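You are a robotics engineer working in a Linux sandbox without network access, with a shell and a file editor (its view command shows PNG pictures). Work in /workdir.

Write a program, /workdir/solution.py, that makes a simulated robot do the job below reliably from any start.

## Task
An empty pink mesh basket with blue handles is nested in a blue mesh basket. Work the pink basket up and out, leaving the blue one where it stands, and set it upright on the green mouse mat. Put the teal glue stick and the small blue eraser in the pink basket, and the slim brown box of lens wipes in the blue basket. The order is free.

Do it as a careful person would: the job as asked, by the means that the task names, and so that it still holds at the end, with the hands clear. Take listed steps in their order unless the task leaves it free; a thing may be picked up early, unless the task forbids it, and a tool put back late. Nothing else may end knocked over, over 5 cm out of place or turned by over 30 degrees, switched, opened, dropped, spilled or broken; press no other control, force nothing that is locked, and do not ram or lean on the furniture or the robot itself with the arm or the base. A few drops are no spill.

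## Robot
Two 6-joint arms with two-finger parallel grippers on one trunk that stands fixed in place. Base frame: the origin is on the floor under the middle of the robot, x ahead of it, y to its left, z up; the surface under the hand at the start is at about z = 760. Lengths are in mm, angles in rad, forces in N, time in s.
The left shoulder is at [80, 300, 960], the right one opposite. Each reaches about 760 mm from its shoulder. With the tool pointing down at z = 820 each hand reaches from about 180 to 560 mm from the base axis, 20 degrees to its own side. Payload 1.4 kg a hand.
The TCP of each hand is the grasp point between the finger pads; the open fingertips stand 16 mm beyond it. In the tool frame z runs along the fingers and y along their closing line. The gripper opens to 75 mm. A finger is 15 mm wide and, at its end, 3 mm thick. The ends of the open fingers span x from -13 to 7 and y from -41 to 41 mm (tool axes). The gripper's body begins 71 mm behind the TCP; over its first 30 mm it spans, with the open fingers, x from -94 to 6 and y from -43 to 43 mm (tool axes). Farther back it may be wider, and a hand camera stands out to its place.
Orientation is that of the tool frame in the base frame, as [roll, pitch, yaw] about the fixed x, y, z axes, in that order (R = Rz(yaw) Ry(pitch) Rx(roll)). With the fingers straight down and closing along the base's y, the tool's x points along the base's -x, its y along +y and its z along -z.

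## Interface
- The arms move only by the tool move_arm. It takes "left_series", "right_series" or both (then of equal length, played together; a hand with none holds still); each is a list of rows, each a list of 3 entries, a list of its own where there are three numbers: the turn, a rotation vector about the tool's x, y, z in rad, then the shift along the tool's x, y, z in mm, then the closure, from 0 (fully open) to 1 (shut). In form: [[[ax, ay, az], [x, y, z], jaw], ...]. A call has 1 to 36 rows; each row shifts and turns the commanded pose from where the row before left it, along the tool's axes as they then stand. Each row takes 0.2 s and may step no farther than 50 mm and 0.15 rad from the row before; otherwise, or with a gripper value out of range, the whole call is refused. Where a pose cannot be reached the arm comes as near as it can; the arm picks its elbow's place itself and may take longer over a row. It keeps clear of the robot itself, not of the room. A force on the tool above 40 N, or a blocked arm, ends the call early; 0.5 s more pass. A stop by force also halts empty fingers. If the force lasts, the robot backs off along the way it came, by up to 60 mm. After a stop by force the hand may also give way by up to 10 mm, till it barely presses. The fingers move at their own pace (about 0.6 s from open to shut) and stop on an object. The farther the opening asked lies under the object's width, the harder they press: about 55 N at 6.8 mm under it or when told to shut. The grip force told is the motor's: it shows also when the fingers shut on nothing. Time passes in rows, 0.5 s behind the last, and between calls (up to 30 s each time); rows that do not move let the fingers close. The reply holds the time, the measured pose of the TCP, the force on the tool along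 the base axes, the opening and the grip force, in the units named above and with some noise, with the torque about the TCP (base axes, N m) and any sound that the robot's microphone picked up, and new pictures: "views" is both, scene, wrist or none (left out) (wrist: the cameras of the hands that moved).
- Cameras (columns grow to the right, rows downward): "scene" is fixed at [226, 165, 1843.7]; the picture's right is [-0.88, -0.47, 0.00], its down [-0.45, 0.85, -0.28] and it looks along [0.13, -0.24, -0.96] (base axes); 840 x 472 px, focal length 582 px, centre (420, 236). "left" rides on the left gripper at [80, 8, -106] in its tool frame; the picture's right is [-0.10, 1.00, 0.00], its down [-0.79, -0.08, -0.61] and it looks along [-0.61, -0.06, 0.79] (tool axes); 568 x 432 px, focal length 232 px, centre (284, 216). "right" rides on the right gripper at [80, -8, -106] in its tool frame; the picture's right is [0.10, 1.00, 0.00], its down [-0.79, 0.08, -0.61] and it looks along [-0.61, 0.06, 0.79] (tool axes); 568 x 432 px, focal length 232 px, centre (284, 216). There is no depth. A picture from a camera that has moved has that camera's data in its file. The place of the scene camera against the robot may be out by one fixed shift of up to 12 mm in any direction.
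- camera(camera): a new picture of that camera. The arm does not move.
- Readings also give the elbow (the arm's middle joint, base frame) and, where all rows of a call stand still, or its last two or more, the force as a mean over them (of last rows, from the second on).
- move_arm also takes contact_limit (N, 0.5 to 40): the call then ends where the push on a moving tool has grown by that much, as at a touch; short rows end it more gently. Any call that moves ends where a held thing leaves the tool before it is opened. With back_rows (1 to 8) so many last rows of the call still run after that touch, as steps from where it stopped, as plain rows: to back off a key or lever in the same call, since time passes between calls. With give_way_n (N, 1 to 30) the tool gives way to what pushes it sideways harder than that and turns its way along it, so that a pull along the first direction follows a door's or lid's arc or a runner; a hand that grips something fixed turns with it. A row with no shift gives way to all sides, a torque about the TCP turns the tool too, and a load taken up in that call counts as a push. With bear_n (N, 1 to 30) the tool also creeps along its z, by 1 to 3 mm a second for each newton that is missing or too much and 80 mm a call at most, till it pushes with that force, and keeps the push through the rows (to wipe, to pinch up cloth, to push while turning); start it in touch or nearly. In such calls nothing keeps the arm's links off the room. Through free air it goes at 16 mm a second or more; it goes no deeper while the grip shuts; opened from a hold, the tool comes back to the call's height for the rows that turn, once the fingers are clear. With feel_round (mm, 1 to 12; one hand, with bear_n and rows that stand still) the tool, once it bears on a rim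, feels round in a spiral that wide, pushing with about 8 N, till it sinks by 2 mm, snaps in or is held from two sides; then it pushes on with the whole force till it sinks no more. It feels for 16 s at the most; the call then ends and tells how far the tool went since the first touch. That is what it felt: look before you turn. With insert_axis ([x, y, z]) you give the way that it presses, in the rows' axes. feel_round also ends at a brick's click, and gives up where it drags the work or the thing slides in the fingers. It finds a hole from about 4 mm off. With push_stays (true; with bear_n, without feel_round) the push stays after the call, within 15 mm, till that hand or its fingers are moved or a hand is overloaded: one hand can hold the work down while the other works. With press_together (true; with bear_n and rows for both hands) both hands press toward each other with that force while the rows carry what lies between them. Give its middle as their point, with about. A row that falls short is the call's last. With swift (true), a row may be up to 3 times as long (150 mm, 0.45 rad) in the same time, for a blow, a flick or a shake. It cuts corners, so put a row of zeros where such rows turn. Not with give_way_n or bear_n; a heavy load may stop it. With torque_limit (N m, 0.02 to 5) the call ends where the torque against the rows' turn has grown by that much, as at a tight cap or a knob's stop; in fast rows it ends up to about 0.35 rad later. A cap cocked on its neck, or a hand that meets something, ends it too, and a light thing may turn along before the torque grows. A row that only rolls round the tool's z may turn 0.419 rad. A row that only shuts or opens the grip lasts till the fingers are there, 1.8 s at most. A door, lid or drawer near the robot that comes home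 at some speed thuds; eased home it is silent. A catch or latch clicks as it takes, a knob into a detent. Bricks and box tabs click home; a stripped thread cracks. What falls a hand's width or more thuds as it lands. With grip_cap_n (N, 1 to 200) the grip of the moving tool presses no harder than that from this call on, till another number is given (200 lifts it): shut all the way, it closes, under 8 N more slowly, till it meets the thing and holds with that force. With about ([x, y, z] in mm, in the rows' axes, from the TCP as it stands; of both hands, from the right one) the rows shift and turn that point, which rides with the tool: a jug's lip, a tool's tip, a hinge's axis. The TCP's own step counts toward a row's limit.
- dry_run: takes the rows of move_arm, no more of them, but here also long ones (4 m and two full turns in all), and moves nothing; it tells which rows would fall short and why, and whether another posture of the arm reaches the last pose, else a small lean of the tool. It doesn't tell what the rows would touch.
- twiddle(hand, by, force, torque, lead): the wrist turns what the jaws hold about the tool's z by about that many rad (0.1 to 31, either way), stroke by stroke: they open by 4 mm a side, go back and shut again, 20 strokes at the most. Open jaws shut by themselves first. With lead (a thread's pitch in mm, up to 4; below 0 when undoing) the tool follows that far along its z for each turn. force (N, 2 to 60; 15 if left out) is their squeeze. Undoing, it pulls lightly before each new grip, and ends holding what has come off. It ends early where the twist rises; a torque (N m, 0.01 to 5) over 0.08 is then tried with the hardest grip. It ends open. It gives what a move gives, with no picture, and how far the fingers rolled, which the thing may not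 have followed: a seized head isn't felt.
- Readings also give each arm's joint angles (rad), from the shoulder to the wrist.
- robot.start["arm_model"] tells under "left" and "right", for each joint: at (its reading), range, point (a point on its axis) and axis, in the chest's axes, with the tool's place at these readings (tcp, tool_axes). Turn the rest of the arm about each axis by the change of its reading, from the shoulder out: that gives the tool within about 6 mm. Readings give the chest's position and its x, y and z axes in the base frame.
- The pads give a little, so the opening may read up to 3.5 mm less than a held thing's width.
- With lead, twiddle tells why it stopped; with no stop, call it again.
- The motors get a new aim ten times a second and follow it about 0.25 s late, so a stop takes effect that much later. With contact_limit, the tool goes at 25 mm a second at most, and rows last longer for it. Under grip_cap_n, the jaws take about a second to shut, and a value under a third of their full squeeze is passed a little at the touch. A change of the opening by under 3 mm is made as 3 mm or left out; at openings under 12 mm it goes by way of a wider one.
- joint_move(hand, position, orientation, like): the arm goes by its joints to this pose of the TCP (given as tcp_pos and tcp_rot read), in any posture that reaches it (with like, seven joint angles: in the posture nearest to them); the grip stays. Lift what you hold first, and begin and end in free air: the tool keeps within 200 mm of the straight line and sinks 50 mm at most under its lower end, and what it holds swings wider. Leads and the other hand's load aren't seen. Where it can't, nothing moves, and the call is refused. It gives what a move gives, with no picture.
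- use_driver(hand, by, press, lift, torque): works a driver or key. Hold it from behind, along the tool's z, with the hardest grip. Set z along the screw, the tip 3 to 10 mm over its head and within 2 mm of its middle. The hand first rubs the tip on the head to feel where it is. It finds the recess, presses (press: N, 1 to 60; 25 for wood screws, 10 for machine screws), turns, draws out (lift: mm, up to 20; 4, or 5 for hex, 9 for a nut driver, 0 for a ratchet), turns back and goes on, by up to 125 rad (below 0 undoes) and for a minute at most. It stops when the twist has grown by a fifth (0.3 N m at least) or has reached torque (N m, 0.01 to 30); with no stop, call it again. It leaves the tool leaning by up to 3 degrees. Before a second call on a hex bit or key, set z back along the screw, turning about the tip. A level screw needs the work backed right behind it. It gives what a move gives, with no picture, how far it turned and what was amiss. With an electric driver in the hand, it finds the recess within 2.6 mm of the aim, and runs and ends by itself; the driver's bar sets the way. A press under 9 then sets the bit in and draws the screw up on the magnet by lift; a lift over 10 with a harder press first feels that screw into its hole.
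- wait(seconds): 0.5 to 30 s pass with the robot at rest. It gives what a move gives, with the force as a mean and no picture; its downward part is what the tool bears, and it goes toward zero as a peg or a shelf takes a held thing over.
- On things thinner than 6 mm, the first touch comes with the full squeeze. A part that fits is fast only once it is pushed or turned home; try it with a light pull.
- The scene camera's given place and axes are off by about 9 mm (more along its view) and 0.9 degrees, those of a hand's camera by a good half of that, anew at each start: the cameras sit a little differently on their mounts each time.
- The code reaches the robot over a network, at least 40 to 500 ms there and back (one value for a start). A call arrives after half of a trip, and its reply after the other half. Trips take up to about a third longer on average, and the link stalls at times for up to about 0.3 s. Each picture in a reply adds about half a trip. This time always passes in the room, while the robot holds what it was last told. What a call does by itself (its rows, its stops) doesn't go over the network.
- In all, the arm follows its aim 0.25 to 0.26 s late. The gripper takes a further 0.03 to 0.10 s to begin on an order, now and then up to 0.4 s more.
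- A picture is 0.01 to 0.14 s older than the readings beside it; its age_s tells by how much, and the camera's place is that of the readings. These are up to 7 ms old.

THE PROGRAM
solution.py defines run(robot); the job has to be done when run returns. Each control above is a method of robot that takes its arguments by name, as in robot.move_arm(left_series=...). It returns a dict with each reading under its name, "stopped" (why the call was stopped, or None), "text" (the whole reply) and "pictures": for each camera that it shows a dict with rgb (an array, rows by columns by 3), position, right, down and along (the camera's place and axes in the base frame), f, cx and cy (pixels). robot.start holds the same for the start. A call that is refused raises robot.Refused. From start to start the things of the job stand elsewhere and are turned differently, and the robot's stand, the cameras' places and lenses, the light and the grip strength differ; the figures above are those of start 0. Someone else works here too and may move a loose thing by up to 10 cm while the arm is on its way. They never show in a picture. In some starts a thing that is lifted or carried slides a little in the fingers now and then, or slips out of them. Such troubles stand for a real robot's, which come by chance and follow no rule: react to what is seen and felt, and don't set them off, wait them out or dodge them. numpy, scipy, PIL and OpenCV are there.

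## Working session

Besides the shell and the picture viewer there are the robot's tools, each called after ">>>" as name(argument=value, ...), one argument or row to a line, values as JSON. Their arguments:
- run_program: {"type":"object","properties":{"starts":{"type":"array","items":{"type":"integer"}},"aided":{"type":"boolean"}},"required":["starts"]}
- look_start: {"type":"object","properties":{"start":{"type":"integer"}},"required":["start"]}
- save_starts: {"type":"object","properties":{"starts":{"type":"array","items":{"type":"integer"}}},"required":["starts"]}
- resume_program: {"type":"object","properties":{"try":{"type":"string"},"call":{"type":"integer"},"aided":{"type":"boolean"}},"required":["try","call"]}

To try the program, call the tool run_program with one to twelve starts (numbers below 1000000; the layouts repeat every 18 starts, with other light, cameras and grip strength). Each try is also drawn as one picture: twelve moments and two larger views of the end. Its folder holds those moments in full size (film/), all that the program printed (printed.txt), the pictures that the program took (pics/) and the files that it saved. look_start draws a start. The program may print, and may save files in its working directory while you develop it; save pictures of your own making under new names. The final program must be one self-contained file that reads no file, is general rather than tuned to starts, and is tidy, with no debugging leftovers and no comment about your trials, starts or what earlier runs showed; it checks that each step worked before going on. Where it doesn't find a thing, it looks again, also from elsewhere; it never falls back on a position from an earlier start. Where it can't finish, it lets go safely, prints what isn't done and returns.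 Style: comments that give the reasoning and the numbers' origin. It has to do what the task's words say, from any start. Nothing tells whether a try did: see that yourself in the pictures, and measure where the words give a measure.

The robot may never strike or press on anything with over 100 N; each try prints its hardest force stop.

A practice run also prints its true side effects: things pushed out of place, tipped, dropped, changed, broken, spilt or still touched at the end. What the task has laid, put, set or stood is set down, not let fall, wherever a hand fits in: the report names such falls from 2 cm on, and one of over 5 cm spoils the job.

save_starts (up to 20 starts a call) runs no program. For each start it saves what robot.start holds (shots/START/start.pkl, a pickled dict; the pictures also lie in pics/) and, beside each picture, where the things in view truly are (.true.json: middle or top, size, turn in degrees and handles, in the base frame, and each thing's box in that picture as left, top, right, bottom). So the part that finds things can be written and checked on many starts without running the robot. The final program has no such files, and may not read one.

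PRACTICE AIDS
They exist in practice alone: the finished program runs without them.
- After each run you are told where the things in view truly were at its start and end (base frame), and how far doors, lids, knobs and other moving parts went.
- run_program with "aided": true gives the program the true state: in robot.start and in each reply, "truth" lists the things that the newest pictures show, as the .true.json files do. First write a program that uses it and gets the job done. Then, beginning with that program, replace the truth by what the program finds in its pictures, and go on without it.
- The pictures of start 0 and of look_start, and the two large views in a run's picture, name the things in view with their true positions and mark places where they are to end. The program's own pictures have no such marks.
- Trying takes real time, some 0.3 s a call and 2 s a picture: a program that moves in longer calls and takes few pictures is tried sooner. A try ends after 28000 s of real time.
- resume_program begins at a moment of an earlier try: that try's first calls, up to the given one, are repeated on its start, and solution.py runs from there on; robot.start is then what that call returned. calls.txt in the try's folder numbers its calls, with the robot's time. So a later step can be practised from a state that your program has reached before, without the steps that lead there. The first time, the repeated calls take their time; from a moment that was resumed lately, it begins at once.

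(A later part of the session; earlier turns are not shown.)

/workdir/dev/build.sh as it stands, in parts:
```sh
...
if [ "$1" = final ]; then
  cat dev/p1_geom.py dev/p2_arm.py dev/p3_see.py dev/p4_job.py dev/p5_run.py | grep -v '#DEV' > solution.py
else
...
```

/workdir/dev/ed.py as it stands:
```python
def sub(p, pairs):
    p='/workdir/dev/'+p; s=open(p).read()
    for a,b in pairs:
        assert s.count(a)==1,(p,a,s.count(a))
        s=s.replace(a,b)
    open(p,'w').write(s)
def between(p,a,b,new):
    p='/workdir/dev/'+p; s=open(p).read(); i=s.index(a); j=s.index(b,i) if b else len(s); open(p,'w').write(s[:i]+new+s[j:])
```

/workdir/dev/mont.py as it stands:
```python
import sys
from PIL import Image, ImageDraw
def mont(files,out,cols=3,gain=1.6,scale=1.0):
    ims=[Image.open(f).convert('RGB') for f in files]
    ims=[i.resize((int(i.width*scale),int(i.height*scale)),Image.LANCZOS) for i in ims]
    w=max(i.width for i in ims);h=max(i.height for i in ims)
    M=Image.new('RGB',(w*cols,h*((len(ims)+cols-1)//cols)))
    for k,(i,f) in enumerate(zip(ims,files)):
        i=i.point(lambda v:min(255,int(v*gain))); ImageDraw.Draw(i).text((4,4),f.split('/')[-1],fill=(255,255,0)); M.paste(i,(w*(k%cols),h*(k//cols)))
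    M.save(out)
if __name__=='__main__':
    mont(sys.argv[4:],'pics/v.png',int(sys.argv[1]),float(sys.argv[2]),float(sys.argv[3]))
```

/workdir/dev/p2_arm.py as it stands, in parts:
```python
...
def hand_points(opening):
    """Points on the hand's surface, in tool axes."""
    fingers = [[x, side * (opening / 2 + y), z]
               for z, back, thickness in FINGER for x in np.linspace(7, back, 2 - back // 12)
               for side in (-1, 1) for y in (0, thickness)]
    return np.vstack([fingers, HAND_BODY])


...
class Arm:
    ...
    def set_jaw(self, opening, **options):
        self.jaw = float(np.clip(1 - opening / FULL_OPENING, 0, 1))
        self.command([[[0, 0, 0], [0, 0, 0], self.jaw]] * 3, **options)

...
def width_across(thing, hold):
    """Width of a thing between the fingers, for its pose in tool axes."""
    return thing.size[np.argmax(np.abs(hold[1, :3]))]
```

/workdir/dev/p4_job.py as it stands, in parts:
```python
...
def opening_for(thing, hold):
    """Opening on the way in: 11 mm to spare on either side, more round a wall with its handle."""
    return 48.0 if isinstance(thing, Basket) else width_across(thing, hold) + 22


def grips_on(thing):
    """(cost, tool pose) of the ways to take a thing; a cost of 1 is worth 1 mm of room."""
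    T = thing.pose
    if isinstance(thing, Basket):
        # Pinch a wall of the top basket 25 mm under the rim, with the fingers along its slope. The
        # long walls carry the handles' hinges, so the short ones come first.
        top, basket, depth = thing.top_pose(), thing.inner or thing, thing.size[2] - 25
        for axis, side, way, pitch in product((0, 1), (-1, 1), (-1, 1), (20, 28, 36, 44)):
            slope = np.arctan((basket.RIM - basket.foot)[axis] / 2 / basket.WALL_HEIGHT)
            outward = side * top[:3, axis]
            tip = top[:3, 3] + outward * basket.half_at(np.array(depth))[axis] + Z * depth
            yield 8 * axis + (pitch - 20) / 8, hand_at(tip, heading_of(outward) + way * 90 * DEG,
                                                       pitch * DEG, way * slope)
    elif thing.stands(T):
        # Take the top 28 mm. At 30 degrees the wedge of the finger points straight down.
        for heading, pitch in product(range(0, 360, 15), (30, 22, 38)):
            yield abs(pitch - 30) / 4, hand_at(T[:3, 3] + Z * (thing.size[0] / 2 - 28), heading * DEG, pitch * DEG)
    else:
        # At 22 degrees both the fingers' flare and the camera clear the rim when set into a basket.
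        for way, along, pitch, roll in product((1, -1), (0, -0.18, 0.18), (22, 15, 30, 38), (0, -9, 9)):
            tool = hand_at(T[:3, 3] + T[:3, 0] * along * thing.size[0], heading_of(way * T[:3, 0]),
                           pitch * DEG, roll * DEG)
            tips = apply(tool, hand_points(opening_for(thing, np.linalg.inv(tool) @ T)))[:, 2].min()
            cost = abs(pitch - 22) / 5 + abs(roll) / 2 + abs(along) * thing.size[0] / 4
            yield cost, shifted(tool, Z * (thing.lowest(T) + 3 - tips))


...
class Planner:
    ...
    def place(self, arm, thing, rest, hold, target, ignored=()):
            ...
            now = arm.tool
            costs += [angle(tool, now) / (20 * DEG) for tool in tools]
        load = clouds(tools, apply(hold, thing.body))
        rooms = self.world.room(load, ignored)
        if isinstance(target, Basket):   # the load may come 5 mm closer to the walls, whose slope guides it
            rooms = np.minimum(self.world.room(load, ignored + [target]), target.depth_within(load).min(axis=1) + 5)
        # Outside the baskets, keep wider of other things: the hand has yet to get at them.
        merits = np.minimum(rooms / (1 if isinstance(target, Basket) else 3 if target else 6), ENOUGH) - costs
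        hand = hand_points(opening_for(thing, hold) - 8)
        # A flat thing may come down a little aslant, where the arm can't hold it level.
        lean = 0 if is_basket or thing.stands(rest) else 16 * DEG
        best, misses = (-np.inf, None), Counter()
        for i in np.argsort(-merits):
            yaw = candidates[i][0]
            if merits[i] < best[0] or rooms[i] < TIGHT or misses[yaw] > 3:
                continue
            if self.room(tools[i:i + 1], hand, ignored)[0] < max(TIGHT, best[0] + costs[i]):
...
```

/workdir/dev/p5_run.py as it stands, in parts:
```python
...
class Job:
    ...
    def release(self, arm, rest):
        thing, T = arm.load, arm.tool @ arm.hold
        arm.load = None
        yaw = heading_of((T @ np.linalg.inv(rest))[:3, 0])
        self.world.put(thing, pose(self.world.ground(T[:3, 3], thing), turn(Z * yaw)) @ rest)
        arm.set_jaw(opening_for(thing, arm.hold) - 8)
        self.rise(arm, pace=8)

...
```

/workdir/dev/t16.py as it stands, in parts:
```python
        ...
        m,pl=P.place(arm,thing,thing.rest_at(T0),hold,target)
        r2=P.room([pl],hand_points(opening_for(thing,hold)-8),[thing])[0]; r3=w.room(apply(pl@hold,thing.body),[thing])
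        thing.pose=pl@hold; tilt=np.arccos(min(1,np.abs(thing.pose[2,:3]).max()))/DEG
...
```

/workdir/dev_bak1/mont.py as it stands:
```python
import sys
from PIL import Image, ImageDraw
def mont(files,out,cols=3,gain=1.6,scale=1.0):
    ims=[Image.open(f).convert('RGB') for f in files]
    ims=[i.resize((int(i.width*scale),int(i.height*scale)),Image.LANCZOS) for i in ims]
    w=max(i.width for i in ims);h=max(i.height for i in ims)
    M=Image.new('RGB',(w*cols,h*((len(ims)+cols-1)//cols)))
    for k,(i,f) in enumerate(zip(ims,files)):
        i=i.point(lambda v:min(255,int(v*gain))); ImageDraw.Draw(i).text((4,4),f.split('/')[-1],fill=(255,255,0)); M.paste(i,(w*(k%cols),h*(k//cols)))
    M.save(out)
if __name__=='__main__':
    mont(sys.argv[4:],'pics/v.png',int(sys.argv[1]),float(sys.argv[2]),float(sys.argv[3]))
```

```bash
cd /workdir && python3 - <<'E'
import sys; sys.path.insert(0,'dev')
from ed import *
sub('p4_job.py',[('''def grips_on(thing):''','''def release_opening(thing, hold):
    """Opening on the way out, which is narrower: 5 mm on either side leave room for a basket's walls."""
    return 40.0 if isinstance(thing, Basket) else width_across(thing, hold) + 10


def grips_on(thing):'''),
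("hand = hand_points(opening_for(thing, hold) - 8)","hand = hand_points(release_opening(thing, hold))")])
sub('p5_run.py',[("arm.set_jaw(opening_for(thing, arm.hold) - 8)","arm.set_jaw(release_opening(thing, arm.hold))")])
sub('t16.py',[("opening_for(thing,hold)-8","release_opening(thing,hold)")])
E
cd dev && time python3 t16.py
```

```text
 0 | r h0p20r13 100>h0 53,57 @0,-15 | r h-40p22r0 21>h90 8,8 @22,0 | r h0p30r0 50>h2 16,8 @-38,-16 | l h-71p22r0 68>h-90 4,4 @0,0
 1 | r h0p28r13 82>h-0 96,45 @0,-15 | r h15p22r0 30>h90 8,8 @22,0 | r h30p30r-0 27>h28 16,8 @-38,-16 | l h80p22r-0 49>h-90 4,4 @0,0
 2 | r h0p20r13 68>h0 100,90 @0,-15 | r h65p30r-0 17>h-0 8,8 @14,0 | r h60p30r0 34>h17 19,8 @-30,-16 | l h-16p22r0 100>h-90 4,4 @0,0
 3 | r h0p20r13 71>h0 100,49 @0,-15 | r h9p38r-0 24>h90 4,16 @-14,0 | r h45p30r-0 54>h-0 15,8 @38,-16 | l h17p22r0 100>h-90 4,4 @0,0
 4 | r h0p20r13 89>h0 100,53 @0,-15 | r h30p22r-0 32>h90 8,8 @22,0 | r h15p30r-0 39>h2 16,8 @-38,-16 | l h16p22r0 60>h-90 4,4 @0,0
 5 | r h0p20r13 18>h0 100,51 @0,-15 | r h45p30r-0 17>h0 8,8 @14,0 | r h30p30r-0 21>h25 16,8 @-30,-16 | l h49p15r0 19>h-90 5,4 @0,0
 6 | r h0p20r13 100>h0 100,75 @0,-15 | r h-10p30r-0 19>h0 8,8 @14,0 | r h15p30r-0 60>h12 20,8 @-30,-16 | l h-89p22r9 20>h-90 4,4 @0,8
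 7 | r h0p20r13 69>h0 100,77 @0,-15 | r h87p22r0 49>h90 8,8 @22,0 | r h30p30r-0 52>h13 17,8 @-38,-16 | l h13p22r0 25>h-90 4,4 @0,0
 8 | r h0p20r13 84>h0 100,90 @0,-15 | r h86p22r-0 45>h90 8,8 @22,0 | r h45p30r-0 71>h22 17,8 @-38,-16 | l h62p22r0 100>h-90 4,4 @0,0
 9 | l h0p28r-13 75>h0 14,61 @0,-15 | r h-47p22r-0 31>h90 8,8 @22,0 | r h60p30r0 15>h17 17,8 @-38,-16 | l h49p22r-9 14>h-90 4,4 @0,-8
10 | r h0p20r13 69>h0 100,80 @0,-15 | r h34p22r0 19>h90 8,8 @22,0 | r h45p30r-0 48>h28 16,8 @-38,-16 | l h35p22r0 96>h-90 4,4 @0,0
11 | r h0p20r13 100>h0 100,65 @0,-15 | r h75p30r0 13>h-0 6,-0 @14,8 | r h15p30r-0 51>h19 18,8 @-30,-16 | l h66p15r-0 12>h-90 5,4 @0,0
12 | r h0p20r13 39>h0 100,84 @0,-15 | r h-23p22r0 18>h90 8,8 @22,0 | r h45p30r-0 18>h6 17,8 @-38,-16 | l h-44p22r0 42>h-90 4,4 @0,0
13 | r h0p20r13 69>h0 100,66 @0,-15 | r h-23p30r0 19>h-0 6,-0 @14,8 | r h30p30r-0 61>h14 20,8 @-30,-16 | l h84p22r-0 25>h-90 4,4 @0,0
14 | r h0p20r13 98>h0 100,50 @0,0 | r h86p15r-9 17>h90 5,8 @22,8 | r h15p30r-0 39>h10 17,8 @-38,-16 | l h71p22r0 76>h-90 4,4 @0,0
15 | r h0p20r13 68>h0 100,76 @0,-15 | r h54p30r0 14>h-0 8,8 @14,0 | r h45p30r-0 25>h14 20,8 @-30,-16 | l h26p22r-0 46>h-90 4,4 @0,0
16 | r h0p20r13 79>h0 100,56 @0,-15 | r h32p30r-9 15>h-0 7,8 @22,0 | r h45p30r-0 40>h25 16,8 @-22,-16 | l h100p15r0 18>h-90 5,4 @0,0
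17 | r h0p20r13 84>h0 100,48 @0,0 | r h-73p22r9 17>h-0 5,-0 @-22,-8 | r h15p30r-0 35>h6 22,8 @22,-16 | l h26p22r-0 100>h-90 4,4 @0,0
real	2m22.778s
user	2m21.003s
sys	0m0.641s
```

```bash
cd /workdir && cut -c1-220 runs/009_start3/dev.txt | sed -n 1,140p
```

```text
  [2s #1] r 4r  tool [ 395.8 -299.3  913.7] open 75.0 F [-2.9, -0.6, -3.3]  
  [6s #2] r 19r  tool [ 200.2 -596.5  936.3] open 75.0 F [2.2, -4.9, 1.1]  
  [8s #3] l 4r  tool [395.7 299.  913.7] open 75.0 F [0.2, -0.7, -2.5]  
  [12s #4] l 19r  tool [202.3 597.7 935. ] open 75.0 F [2.2, 4.2, 1.1]  
  V1 scene: gree q0.98/1.0 [ 547 -175  760]; blue q0.93/1.0 [495 105 760]; box  q0.89/1.0 e[5 9 0]0d; eras q0.87/1.0 e[9 3 0]-2d; glue q0.82/1.0 e[5 4 0] 
MOVE pink basket
  PLAN blue basket 8.9 r [489  27 875] h-0 p20 r13 | 7.9 r [487  27 874] h-0 p28 r13
  [21s #6] r 34r  tool [471.   13.3 977.9] open 75.0 F [-9.1, -7.2, -4.9]  
  [23s #7] r 3r  tool [471.1  13.3 978.1] open 48.0 F [-3.6, -3.2, -0.9]  
  V2 right: gree q0.99/0.5 e[-1 2 -1]0d; blue q0.84/0.8 e[-1 2 0]0d; box  q0.90/0.7 e[-1 6 0]-0d 
  [26s #9] r 6r  tool [480.8  23.7 922.7] open 48.0 F [-2.0, -1.7, 1.3]  
  V3 right: gree q0.99/0.5 e[ 0 2 -1]-0d; blue q0.81/0.9 e[-1 2 0]0d; box  q0.84/0.5 e[1 8 0]-0d 
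  descend: want [484  24 875] h0 p20 r13 off [-3.4  1.2 48.1] [-0.3 -0.6  0.8]
  [28s #11] r 6r  tool [483.4  24.4 895.5] open 48.0 F [3.1, 2.4, 2.4]  
  [30s #12] r 6r  tool [483.1  24.  874.9] open 48.0 F [-4.3, -2.0, 1.0]  
  at grip: want [484  24 875] h0 p20 r13 off [-0.5  0.4  0.2] [-0.   0.2 -0.1]
  X4 pink bask [490 100 839] y-90 t0; glue stic [386 -27 808] y15 t0; blue eras [ 407 -192  768] y-81 t0; lens wipe [463 418 768] y-163 t0; blue bask [490 100 799] y-90 t0 
  [34s #14] r 3r g tool [483.2  24.4 871.4] open 2.9 F [-1.2, -1.7, -0.4]  
  [38s #15] r 16r  tool [481.9  22.9 951.1] open 2.9 F [-7.0, -4.2, -2.4]  
    load pink basket q 0.30 [ 8.2  0.1 -4.3] [-3.3 -2.   9.1] tilt 6 e[-10 -3 -1]-8d tilt2
  V5 right: gree q0.99/0.5 e[-1 2 -1]-0d; blue q0.94/0.4 e[0 3 0]-0d; box  q0.89/0.5 e[1 7 0]-0d 
  lifted: want [484  24 875] h0 p20 r13 off [-0.8 -0.3 76.3] [-0.   0.8 -0.3]
  X6 pink bask [488  99 921] y-90 t2; glue stic [386 -27 808] y15 t0; blue eras [ 407 -192  768] y-81 t0; lens wipe [463 418 768] y-163 t0; blue bask [488  97 799] y-90 t0 held e[ 1 2 -2]-0d tilt2
  place: want [ 517 -256  833] h-0 p20 r13 off [-34.5 279.6 117.4] [-0.   0.8  0. ]
  [44s #18] r 20r  tool [ 516.8 -256.3  944.2] open 2.9 F [6.9, -0.2, 0.9]  
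  [45s #19] r 1r  tool [ 517.4 -256.9  952.7] open 2.9 F [1.4, 0.7, -0.7]  
    load pink basket q 0.64 [ 2.8  0.9 -7.2] [-2.9  4.4  1.2] tilt 5 e[ 0 -2 1]0d tilt3
  V7 right: gree q0.99/0.4 e[-1 1 -1]-0d 
  place: want [ 518 -256  833] h-0 p20 r13 off [ -1.3  -2.2 120.2] [ 0.2 -0.2 -0.3]
  [46s #21] r 1r  tool [ 516.5 -257.4  953.7] open 2.9 F [1.3, 0.2, -0.2]  
  [48s #22] r 6r  tool [ 520.1 -256.9  930.1] open 2.9 F [-2.3, 0.6, 0.9]  
  [51s #23] r 8r  tool [ 518.5 -257.1  884.4] open 2.9 F [0.8, -0.5, 2.2]  
  [52s #24] r 6r  tool [ 518.4 -256.5  848.8] open 2.9 F [-0.1, -0.8, 2.6]  
  [54s #25] r 6r  tool [ 517.5 -256.1  831.8] open 2.9 F [1.0, -0.8, 2.8]  
  [56s #26] r 1r  tool [ 519.1 -256.   831.3] open 2.9 F [1.3, -0.5, 4.6]  
  [56s #27] r 1r  tool [ 519.5 -256.   830.8] open 2.9 F [-3.3, -0.7, 4.9]  
  down: want [ 518 -256  833] h-0 p20 r13 off [ 1.8  0.5 -2.6] [ 0.2 -0.4 -0.1]
  X8 pink bask [ 523 -181  804] y-89 t2; glue stic [386 -27 808] y15 t0; blue eras [ 407 -192  768] y-81 t0; lens wipe [463 418 768] y-163 t0 held e[ 3 3 -5]-1d tilt2
  [59s #29] r 3r  tool [ 519.  -256.   829.4] open 39.9 F [0.4, -0.2, 3.1]  
  [62s #30] r 12r  tool [ 515.  -255.5  885.5] open 39.9 F [-0.9, -0.3, -1.8]  
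  [63s #31] r 3r  tool [ 518.8 -255.1  904.5] open 39.9 F [-4.5, -0.8, -2.6]  
  V9 right: gree q0.49/0.6 NO; blue q0.73/0.5 [501 110 760]; pink q0.81/1.0 e[-1 2 0]-1d 
MOVE eraser
  PLAN eraser -6.9 r [ 388 -196  780] h7 p38 r0 | -8.4 r [ 398 -194  780] h7 p38 r0
  [73s #33] r 25r  tool [ 355.1 -199.9  903.2] open 39.9 F [3.5, 0.8, 0.7]  
  [74s #34] r 3r  tool [ 354.3 -200.4  903.3] open 48.9 F [2.4, 0.3, 0.7]  
  V10 right: gree q0.98/0.7 e[ 0 0 -1]0d; pink q0.79/0.8 e[0 0 0]-0d; eras q0.88/1.0 e[ 2 -1 0]-0d; glue q0.94/1.0 e[-1 0 0] 
  [77s #36] r 8r  tool [ 390.4 -195.4  829.9] open 48.9 F [-0.6, 0.5, 3.7]  
  V11 right: eras q0.88/0.9 e[ 2 -2 0]-0d 
  descend: want [ 389 -197  780] h9 p38 r0 off [ 1.7  1.8 51.3] [ 0.5 -0.9 -0.2]
  [80s #38] r 6r  tool [ 389.4 -195.8  802. ] open 48.9 F [1.1, 1.1, 1.4]  
  [82s #39] r 6r  tool [ 389.3 -196.5  778.7] open 48.9 F [0.7, 0.8, 2.2]  
  at grip: want [ 389 -197  780] h9 p38 r0 off [ 0.2  0.3 -1.2] [ 0.1 -0.1  0.2]
  X12 pink bask [ 523 -180  802] y-89 t0; glue stic [386 -27 808] y15 t0; blue eras [ 407 -192  768] y-81 t0; lens wipe [463 418 768] y-163 t0; blue bask [488  97 799] y-90 t0 
  [85s #41] r 3r g tool [ 388.7 -196.8  777.7] open 25.5 F [-1.3, 0.0, 1.3]  
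  [91s #42] r 25r  tool [ 385.6 -198.5  891.5] open 25.5 F [-0.4, -1.1, -3.0]  
  [92s #43] r 2r  tool [ 388.5 -196.7  898.9] open 25.5 F [-0.6, 0.4, -3.8]  
  lifted: want [ 389 -197  780] h9 p38 r0 off [ -0.6   0.1 119. ] [-0.1  0.2  0.4]
  X13 pink bask [ 523 -180  802] y-89 t0; glue stic [386 -27 808] y15 t0; blue eras [ 406 -194  888] y-81 t1; lens wipe [463 418 768] y-163 t0; blue bask [488  97 799] y-90 t0 held e[2 1 1]0d tilt1
  place: want [ 365 -350  778] h-0 p38 r0 off [ 23.4 153.3 121.2] [-0.1  0.2  9.1]
  [96s #45] r 11r  tool [ 367.2 -349.5  902.7] open 25.5 F [4.2, 0.7, 1.0]  
  [97s #46] r 1r  tool [ 365.7 -349.9  902.1] open 25.5 F [-1.0, 1.6, -0.8]  
    load eraser q 0.82 [-1.5 -0.4  2.8] [ 0.   0.  -0.6] tilt 0 e[ 6 -3 -3]-0d tilt1
  V14 right: gree q0.99/0.7 e[ 0 -1 -1]0d; pink q0.82/1.0 e[0 0 0]-0d 
  place: want [ 362 -350  779] h-0 p38 r0 off [  4.   -0.8 124. ] [-0.3 -0.6  0.9]
  [98s #48] r 1r  tool [ 363.  -350.3  900.8] open 25.5 F [2.8, 0.0, -1.0]  
  [101s #49] r 8r  tool [ 360.2 -349.3  865.4] open 25.5 F [0.9, -0.9, 3.9]  
  [103s #50] r 8r  tool [ 362.6 -350.3  829.4] open 25.5 F [1.4, -0.6, 1.1]  
  [105s #51] r 6r  tool [ 362.6 -349.3  796.7] open 25.5 F [-0.6, -1.3, 2.6]  
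  [107s #52] r 6r  tool [ 362.8 -349.3  777.5] open 25.6 F [-3.8, 0.0, 9.8]  
  [108s #53] r 1r  tool [ 363.  -349.5  777.1] open 25.6 F [-6.1, 1.2, 15.0]  
  down: want [ 362 -350  779] h-0 p38 r0 off [ 0.9  0.  -2. ] [-0.2 -0.8 -0.2]
  X15 pink bask [ 523 -180  802] y-89 t0; glue stic [386 -27 808] y15 t0; blue eras [ 381 -349  768] y-91 t0; lens wipe [463 418 768] y-163 t0 held e[ 5 -1 -2]1d
  [110s #55] r 3r  tool [ 362.6 -347.6  775.5] open 40.3 F [-8.4, 1.2, 14.0]  
  [115s #56] r 20r  tool [ 360.4 -347.8  888. ] open 40.6 F [0.3, 0.8, -2.1]  
  [116s #57] r 2r  tool [ 362.3 -348.5  899.4] open 40.6 F [4.3, -0.6, -0.5]  
  V16 right: gree q0.99/0.7 e[ 0 -1 -1]1d; pink q0.85/0.9 e[1 0 0]-0d; eras q0.96/0.8 e[ 1 -3 0]1d 
SETBACK there is no room to set the eraser down
MOVE eraser
  PLAN eraser 3.8 r [ 374 -352  780] h0 p30 r0 | 3.1 r [ 376 -352  780] h0 p22 r0
  [119s #59] r 5r  tool [ 344.7 -350.   902.5] open 40.6 F [-5.5, 2.5, -3.0]  
  [121s #60] r 3r  tool [ 344.5 -350.2  902. ] open 48.6 F [-2.4, 1.9, -1.0]  
  V17 right: gree q0.98/0.7 e[ 0 -1 -1]1d; pink q0.89/0.7 e[1 0 0]-0d; eras q0.84/1.0 e[ 2 -3 0]1d 
  [124s #62] r 8r  tool [ 374.5 -355.5  828.5] open 48.6 F [-1.7, -0.6, 1.2]  
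  V18 right: eras q0.88/1.0 e[ 2 -3 0]1d 
  descend: want [ 375 -352  780] h-0 p30 r0 off [-0.7 -5.2 49. ] [-0.4  0.1  0.2]
  [126s #64] r 6r  tool [ 377.2 -352.   803.4] open 48.6 F [1.6, -0.6, 1.3]  
  [128s #65] r 6r  tool [ 375.6 -351.6  779.2] open 48.6 F [-2.4, -0.5, 2.3]  
  at grip: want [ 375 -352  780] h-0 p30 r0 off [ 0.4  0.4 -1.1] [-0.   0.  -0.2]
  X19 pink bask [ 523 -180  802] y-89 t0; glue stic [386 -27 808] y15 t0; blue eras [ 381 -349  768] y-91 t0; lens wipe [463 418 768] y-163 t0 
  [131s #67] r 3r g tool [ 374.4 -351.4  778.3] open 25.5 F [-0.1, -0.2, 0.8]  
  [137s #68] r 25r  tool [ 371.4 -350.6  894.1] open 25.5 F [-0.3, 0.4, -2.3]  
  lifted: want [ 375 -352  780] h-0 p30 r0 off [ -3.8   1.5 113.7] [ 0.3  1.1 -0.1]
  X20 pink bask [ 523 -180  802] y-89 t0; glue stic [386 -27 808] y15 t0; blue eras [ 377 -347  883] y-90 t1; lens wipe [463 418 768] y-163 t0 held e[ 3 -4 1]-0d tilt1
  place: want [ 516 -194  783] h1 p30 r-0 off [-144.4 -156.9  110.8] [ 0.2  1.1 -1. ]
  [142s #70] r 20r  tool [ 516.6 -192.9  907.9] open 25.5 F [-6.5, -2.4, -1.1]  
  [143s #71] r 1r  tool [ 516.7 -193.6  904.7] open 25.5 F [-1.2, -1.3, 1.0]  
    load eraser q 0.93 [-1.3 -0.9  1.2] [-0.4  0.  -0.3] tilt 0 e[ 5 -1 -2]0d
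  V21 right: gree q0.01/0.5 NO; blue q0.74/0.5 e[12 10 0]-8d; pink q0.89/0.6 e[ 0 -1 0]1d 
  place: want [ 521 -194  784] h1 p30 r-0 off [ -2.6   3.2 118.5] [-0.3  0.2 -0.3]
  [145s #73] r 1r  tool [ 520.6 -191.6  900.2] open 25.5 F [0.8, 0.2, 1.6]  
  [147s #74] r 6r  tool [ 521.4 -194.4  869.1] open 25.5 F [-5.6, -0.8, 2.3]  
  [149s #75] r 6r  tool [ 522.1 -194.3  834.6] open 25.5 F [-3.4, 0.1, 1.5]  
  [151s #76] r 6r  tool [ 521.5 -194.8  800.7] open 25.5 F [-2.3, -0.2, 2.5]  
  [153s #77] r 6r  tool [ 522.2 -194.1  780.2] open 25.5 F [-1.0, -1.6, 3.1]  
  down: want [ 521 -194  784] h1 p30 r-0 off [ 1.  -0.4 -3.5] [-0.4 -0.1  0. ]
  X22 pink bask [ 523 -180  802] y-89 t0; glue stic [386 -27 808] y15 t0; blue eras [ 527 -197  773] y-89 t0; lens wipe [463 418 768] y-163 t0; blue bask [488  97 799] y-90 t0 held e[ 6 2 -3]1d
  [155s #79] r 3r  tool [ 522.2 -193.6  780.3] open 40.6 F [0.3, 0.1, 1.9]  
  [159s #80] r 15r  tool [ 517.9 -194.7  883.5] open 40.6 F [-0.5, -0.5, -2.3]  
  [160s #81] r 3r  tool [ 522.5 -193.7  899.8] open 40.6 F [-1.3, -0.7, -2.8]  
  V23 right: blue q0.76/0.5 e[12 11 0]-7d; pink q0.83/0.7 e[1 2 0]1d; eras q0.68/1.0 e[7 2 0]1d 
MOVE glue stick
  PLAN glue stick 11.2 r [380 -34 843] h45 p30 r-0 | 10.9 r [378 -32 843] h30 p30 r-0
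  [168s #83] r 15r  tool [363.1 -58.9 946.6] open 40.6 F [3.9, 1.4, 0.3]  
  [169s #84] r 3r  tool [362.  -58.9 946.5] open 45.5 F [3.6, 1.9, -0.4]  
  V24 right: blue q0.83/0.7 e[3 7 0]0d; pink q0.75/0.5 e[2 2 0]0d; eras q0.60/0.6 e[6 2 0]1d; glue q0.97/1.0 e[1 2 0] 
  [172s #86] r 6r  tool [374.5 -34.1 889.2] open 45.5 F [-5.0, -3.8, -1.1]  
  V25 right: gree q0.98/0.4 e[ 1 2 -1]0d; blue q0.75/0.4 e[2 5 0]1d; pink q0.73/0.4 e[2 1 0]0d; glue q0.85/1.0 e[1 1 0] 
  descend: want [381 -32 843] h48 p30 r0 off [-6.8 -3.1 47.7] [-0.4  0.7 -2.2]
  [175s #88] r 6r  tool [384.9 -27.  869.4] open 45.5 F [2.8, 2.5, 1.3]  
  [177s #89] r 8r  tool [379.6 -30.8 842.4] open 45.5 F [-2.5, 0.0, 2.1]  
  at grip: want [381 -32 843] h48 p30 r0 off [-1.6  0.8 -0.4] [-0.1 -0.1  0.1]
  X26 pink bask [ 523 -184  802] y-89 t0; glue stic [386 -27 808] y15 t0; blue eras [ 527 -201  773] y-89 t0; lens wipe [463 418 768] y-163 t0; blue bask [488  97 799] y-90 t0 
  [180s #91] r 3r g tool [379.6 -31.1 841.5] open 24.2 F [-1.7, 0.4, 2.3]  
  [186s #92] r 25r  tool [377.9 -33.4 949.8] open 24.1 F [0.8, 1.6, -3.3]  
  [188s #93] r 3r  tool [379.2 -30.4 964.9] open 24.1 F [4.5, 2.0, -0.6]  
  lifted: want [381 -32 843] h48 p30 r0 off [ -2.1   1.3 122.1] [-0.5  0.3  0.5]
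  X27 pink bask [ 523 -184  802] y-89 t0; glue stic [384 -25 930] y19 t0; blue eras [ 527 -201  773] y-89 t0; lens wipe [463 418 768] y-163 t0; blue bask [488  97 799] y-90 t0 held e[1 1 2]
  place: want [ 510 -160  847] h50 p30 r0 off [-131.1  129.7  118.4] [-0.5  0.3 -1.4]
  [192s #95] r 15r  tool [ 510.6 -157.3  974.4] open 24.1 F [3.4, 0.0, 2.2]  
  [193s #96] r 1r  tool [ 510.8 -158.7  967.4] open 24.1 F [0.7, 0.9, 2.2]  
    load glue stick q 0.94 [ 2.3 -0.8  1.5] [-0.1 -0.3  0.1] tilt 1 e[ 1 -1 0] tilt1
  V28 right: gree q0.07/0.5 NO; blue q0.78/0.9 e[1 5 0]-0d; pink q0.91/0.5 e[1 0 0]0d 
  place: want [ 510 -159  849] h50 p30 r-0 off [  2.3   2.  116.6] [ 1.  -0.6 -0.2]
  [194s #98] r 1r  tool [ 510.1 -160.3  962.7] open 24.1 F [-9.5, -1.0, -3.9]  
  [196s #99] r 6r  tool [ 510. -160.  937.] open 24.1 F [1.1, 0.0, 0.8]  
  [199s #100] r 8r  tool [ 511.5 -159.8  899.5] open 24.1 F [-0.7, 0.1, 1.3]  
  [201s #101] r 6r  tool [ 511.2 -159.2  867.4] open 24.1 F [0.7, -0.9, 1.0]  
  [203s #102] r 6r  tool [ 511.7 -159.1  847.3] open 24.1 F [-2.1, -0.7, 3.1]  
  [204s #103] r 1r  tool [ 511.9 -159.1  847.3] open 24.1 F [0.2, 0.3, 2.8]  
```

```bash
cd /workdir && python3 dev/mont.py 3 1.0 0.9 runs/009_start3/v005.jpg runs/009_start3/v009.jpg runs/009_start3/v021.jpg runs/009_start3/v023.jpg runs/009_start3/v024.jpg runs/009_start3/v028.jpg; grep -n -B6 -A14 "not where" runs/009_start4/dev.txt | cut -c1-200
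```

```text
5-  V1 scene: gree q0.99/1.0 [ 572 -260  760]; blue q0.92/1.0 [520  21 760]; box  q0.89/1.0 e[32 24 0]-0d; eras q0.85/1.0 e[31 19 0]-0d; glue q0.87/1.0 e[30 20 0] 
6-MOVE pink basket
7-  PLAN blue basket 9.3 r [515 -58 875] h-0 p20 r13 | 8.3 r [513 -58 874] h-0 p28 r13
8-  [20s #6] r 30r  tool [495.4 -74.7 977.8] open 75.0 F [-4.5, -2.3, -1.9]  
9-  [22s #7] r 3r  tool [495.2 -74.2 977.8] open 48.0 F [-6.2, -2.5, -1.5]  
10-  V2 right: gree q0.98/0.5 e[30 17 -1]0d; blue q0.52/0.6 NO; box  q0.63/0.7 NO 
11:SETBACK the blue basket is not where it was
12-MOVE pink basket
13-  [30s #9] r 30r  tool [ 201.8 -596.   933. ] open 48.0 F [1.0, -1.5, 1.4]  
14-  V3 scene: gree q1.00/1.0 [ 570 -263  760]; blue q0.95/1.0 [519  19 760]; box  q0.90/1.0 e[31 22 0]-0d; eras q0.84/1.0 e[28 16 0]-0d; glue q0.87/1.0 e[28 17 0] 
15-  PLAN blue basket 9.3 r [513 -60 875] h-0 p20 r13 | 8.3 r [511 -59 874] h-0 p28 r13
16-  [37s #11] r 28r  tool [489.2 -74.5 975.3] open 48.0 F [-10.0, -4.7, -4.4]  
17-  [39s #12] r 3r  tool [489.  -74.  975.4] open 48.0 F [-5.7, -2.6, -2.4]  
18-  V4 right: gree q0.86/0.6 e[16 18 -1]-1d; blue q0.64/0.6 e[15 20 0]-0d; box  q0.85/0.5 e[21 22 0]-0d 
19-  [41s #14] r 6r  tool [501.2 -59.  911.7] open 48.0 F [3.4, 1.1, 1.6]  
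20-  [42s #15] r 1r  tool [498.  -59.3 918.3] open 48.0 F [8.9, 2.8, 1.0]  
21-  V5 right: gree q0.98/0.5 e[11 18 -1]-1d; blue q0.80/0.9 e[12 19 0]-0d 
22-  descend: want [496 -59 875] h-0 p20 r13 off [ 3.7 -0.7 45.8] [ 0.1  0.5 -0.1]
23-  [44s #17] r 4r  tool [497.1 -58.6 897.6] open 48.0 F [6.0, 2.0, 1.8]  
24-  [46s #18] r 6r  tool [495.1 -58.8 877.7] open 48.0 F [3.2, 1.7, 0.0]  
25-  [47s #19] r 1r  tool [495.9 -59.3 877.3] open 48.0 F [-1.9, -1.3, -0.2]  
```

View /workdir/pics/v.png

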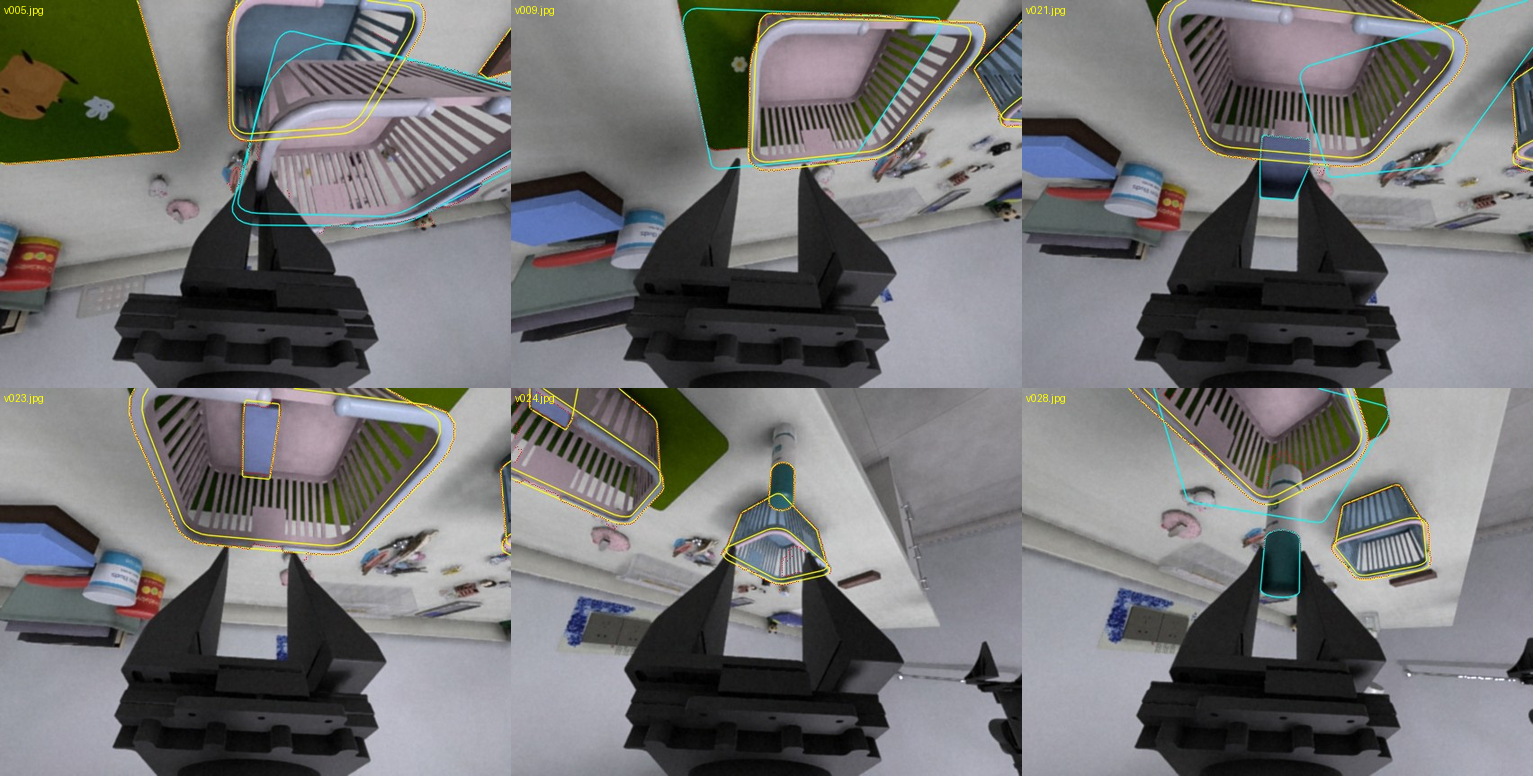

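```bash
cd /workdir && python3 dev/mont.py 3 1.0 0.9 runs/009_start4/v002.jpg runs/009_start4/v004.jpg runs/009_start4/v005.jpg; sed -n 25,60p runs/009_start4/dev.txt | cut -c1-200; grep -h "V[0-9]" runs/009_start4/dev.txt | cut -c1-200 | tail -18
```

```text
  [47s #19] r 1r  tool [495.9 -59.3 877.3] open 48.0 F [-1.9, -1.3, -0.2]  
  at grip: want [496 -59 875] h-0 p20 r13 off [-0.4  0.   2.7] [ 0.3 -0.5  0.1]
  X6 pink bask [490   0 839] y-90 t0; glue stic [ 399 -200  808] y43 t0; blue eras [ 364 -362  768] y120 t0; lens wipe [519 207 768] y16 t0; blue bask [490   0 799] y-90 t0 
  [51s #21] r 3r g tool [496.1 -59.4 877.4] open 3.6 F [-1.9, -0.4, 0.5]  
  [55s #22] r 16r  tool [494.4 -60.4 948.7] open 3.6 F [-7.7, -4.9, -4.9]  
  [56s #23] r 2r  tool [496.2 -60.4 957.9] open 3.6 F [1.6, 0.6, -2.2]  
    load pink basket q 0.28 [ 0.9 -0.4 -2.6] [-5.7  6.1 -5.6] tilt 5 e[12 13 4]8d tilt1
  V7 right: gree q0.99/0.5 e[10 17 -1]-1d; blue q0.90/0.4 e[13 18 0]-0d; box  q0.65/0.5 e[16 22 0]-1d 
  lifted: want [496 -59 875] h-0 p20 r13 off [-0.4 -1.9 81. ] [ 0.  -0.   0.1]
  X8 pink bask [489   2 917] y-90 t1; glue stic [ 399 -200  808] y43 t0; blue eras [ 364 -362  768] y120 t0; lens wipe [519 207 768] y16 t0; blue bask [488   1 800] y-90 t0 held e[12 16 1]-0d tilt1
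  place: want [ 529 -342  840] h-1 p20 r13 off [-33.2 281.1 116. ] [ 0.  -0.   0.7]
  [61s #26] r 15r  tool [ 527.7 -342.6  968. ] open 3.6 F [5.8, -1.0, 1.6]  
  [62s #27] r 1r  tool [ 527.  -342.9  959.8] open 3.6 F [-10.8, 2.8, -5.1]  
    load pink basket q 0.68 [ 1.8 -0.1 -0.2] [-0.4  0.   0.4] tilt 1 e[11 -4 -3]-1d tilt2
  V9 right: gree q0.99/0.4 e[11 13 -1]-1d 
  place: want [ 532 -345  841] h-0 p20 r13 off [ -9.7  14.3 121.5] [2.4 0.  0. ]
  [64s #29] r 2r  tool [ 533.1 -342.4  961.4] open 3.6 F [-8.1, 1.7, -3.7]  
  [66s #30] r 6r  tool [ 531.5 -345.8  918.9] open 3.6 F [5.1, -0.8, 0.9]  
  [68s #31] r 6r  tool [ 532.6 -346.3  892.1] open 3.6 F [8.0, -2.3, 1.1]  
  [70s #32] r 6r  tool [ 535.  -346.8  868.6] open 3.6 F [0.4, -0.1, 1.7]  
  [72s #33] r 8r  tool [ 532.4 -345.9  836. ] open 3.6 F [-5.4, 1.6, 0.7]  
  down: want [ 532 -345  841] h-0 p20 r13 off [-0.  -0.5 -4.7] [-0.2 -0.4 -0. ]
  X10 pink bask [ 527 -278  802] y-90 t0; glue stic [ 399 -200  808] y43 t0; blue eras [ 364 -362  768] y120 t0; lens wipe [519 207 768] y16 t0 held e[10 11 -5]-1d
  [74s #35] r 3r  tool [ 532.8 -346.1  836.3] open 39.6 F [-0.1, 1.0, 1.0]  
  [76s #36] r 9r  tool [ 529.3 -345.7  888.9] open 39.6 F [0.8, 0.2, -2.9]  
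  [77s #37] r 2r  tool [ 532.2 -345.4  904.8] open 39.6 F [-3.6, 0.0, -2.6]  
  V11 right: blue q0.71/0.5 [501  15 760]; pink q0.71/1.0 e[ 9 11 0]-0d 
MOVE eraser
  PLAN eraser 3.6 r [ 365 -352  780] h29 p30 r-0 | 3.0 r [ 367 -351  780] h29 p22 r0
  [85s #39] r 25r  tool [ 342.1 -371.2  902.6] open 39.6 F [3.8, -0.5, 0.3]  
  [86s #40] r 3r  tool [ 342.1 -370.7  902.8] open 48.6 F [2.2, -1.9, 0.4]  
  V12 right: gree q0.96/0.7 e[ 6 11 -1]-0d; pink q0.75/0.6 e[ 9 12 0]0d; eras q0.85/1.0 e[ 5 11 0]0d 
  [89s #42] r 8r  tool [ 365.  -356.2  830. ] open 48.6 F [-0.4, -1.8, 3.5]  
  V13 right: eras q0.89/0.9 e[ 5 11 0]1d 
  [91s #44] r 5r  tool [ 391.1 -395.2  821.8] open 48.6 F [-2.8, 1.6, 0.7]  
  V14 right: eras q0.90/1.0 e[ 5 10 0]1d 
  V1 scene: gree q0.99/1.0 [ 572 -260  760]; blue q0.92/1.0 [520  21 760]; box  q0.89/1.0 e[32 24 0]-0d; eras q0.85/1.0 e[31 19 0]-0d; glue q0.87/1.0 e[30 20 0] 
  V2 right: gree q0.98/0.5 e[30 17 -1]0d; blue q0.52/0.6 NO; box  q0.63/0.7 NO 
  V3 scene: gree q1.00/1.0 [ 570 -263  760]; blue q0.95/1.0 [519  19 760]; box  q0.90/1.0 e[31 22 0]-0d; eras q0.84/1.0 e[28 16 0]-0d; glue q0.87/1.0 e[28 17 0] 
  V4 right: gree q0.86/0.6 e[16 18 -1]-1d; blue q0.64/0.6 e[15 20 0]-0d; box  q0.85/0.5 e[21 22 0]-0d 
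  V5 right: gree q0.98/0.5 e[11 18 -1]-1d; blue q0.80/0.9 e[12 19 0]-0d 
  V7 right: gree q0.99/0.5 e[10 17 -1]-1d; blue q0.90/0.4 e[13 18 0]-0d; box  q0.65/0.5 e[16 22 0]-1d 
  V9 right: gree q0.99/0.4 e[11 13 -1]-1d 
  V11 right: blue q0.71/0.5 [501  15 760]; pink q0.71/1.0 e[ 9 11 0]-0d 
  V12 right: gree q0.96/0.7 e[ 6 11 -1]-0d; pink q0.75/0.6 e[ 9 12 0]0d; eras q0.85/1.0 e[ 5 11 0]0d 
  V13 right: eras q0.89/0.9 e[ 5 11 0]1d 
  V14 right: eras q0.90/1.0 e[ 5 10 0]1d 
  V17 right: blue q0.78/0.5 [497  14 760]; pink q0.86/0.7 e[ 7 12 0]1d 
  V19 right: blue q0.78/0.5 [496  13 760]; pink q0.86/0.7 e[ 6 12 0]0d; eras q0.68/1.0 e[13 13 0]-0d 
  V20 right: gree q0.95/0.6 e[ 5 11 -1]0d; blue q0.87/0.8 e[ 5 12 0]1d; pink q0.71/1.0 e[ 5 11 0]1d; glue q0.90/1.0 e[ 6 13 0] 
  V21 right: gree q0.94/0.5 e[ 5 12 -1]-0d; blue q0.89/0.8 e[ 5 12 0]0d; pink q0.76/0.7 e[ 5 11 0]1d; glue q0.89/1.0 e[ 5 12 0] 
  V24 right: blue q0.78/0.5 e[ 6 12 0]1d; pink q0.92/0.6 e[ 6 11 0]1d; eras q0.86/0.9 e[ 8 12 0]1d 
  V26 right: blue q0.82/0.6 e[ 5 12 0]1d; pink q0.80/0.9 e[ 6 12 0]1d; eras q0.66/1.0 NO; glue q0.82/1.0 e[ 6 12 0] 
  V27 scene: gree q0.99/0.9 [ 546 -267  760]; blue q1.01/1.0 [494  15 760]; pink q0.77/1.0 e[ 7 12 0]1d; box  q0.90/1.0 e[ 7 18 0]-0d; eras q0.85/0.7 e[ 7 13 0]1d; glue q0.89/1.0 e[ 7 12 0] 
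```

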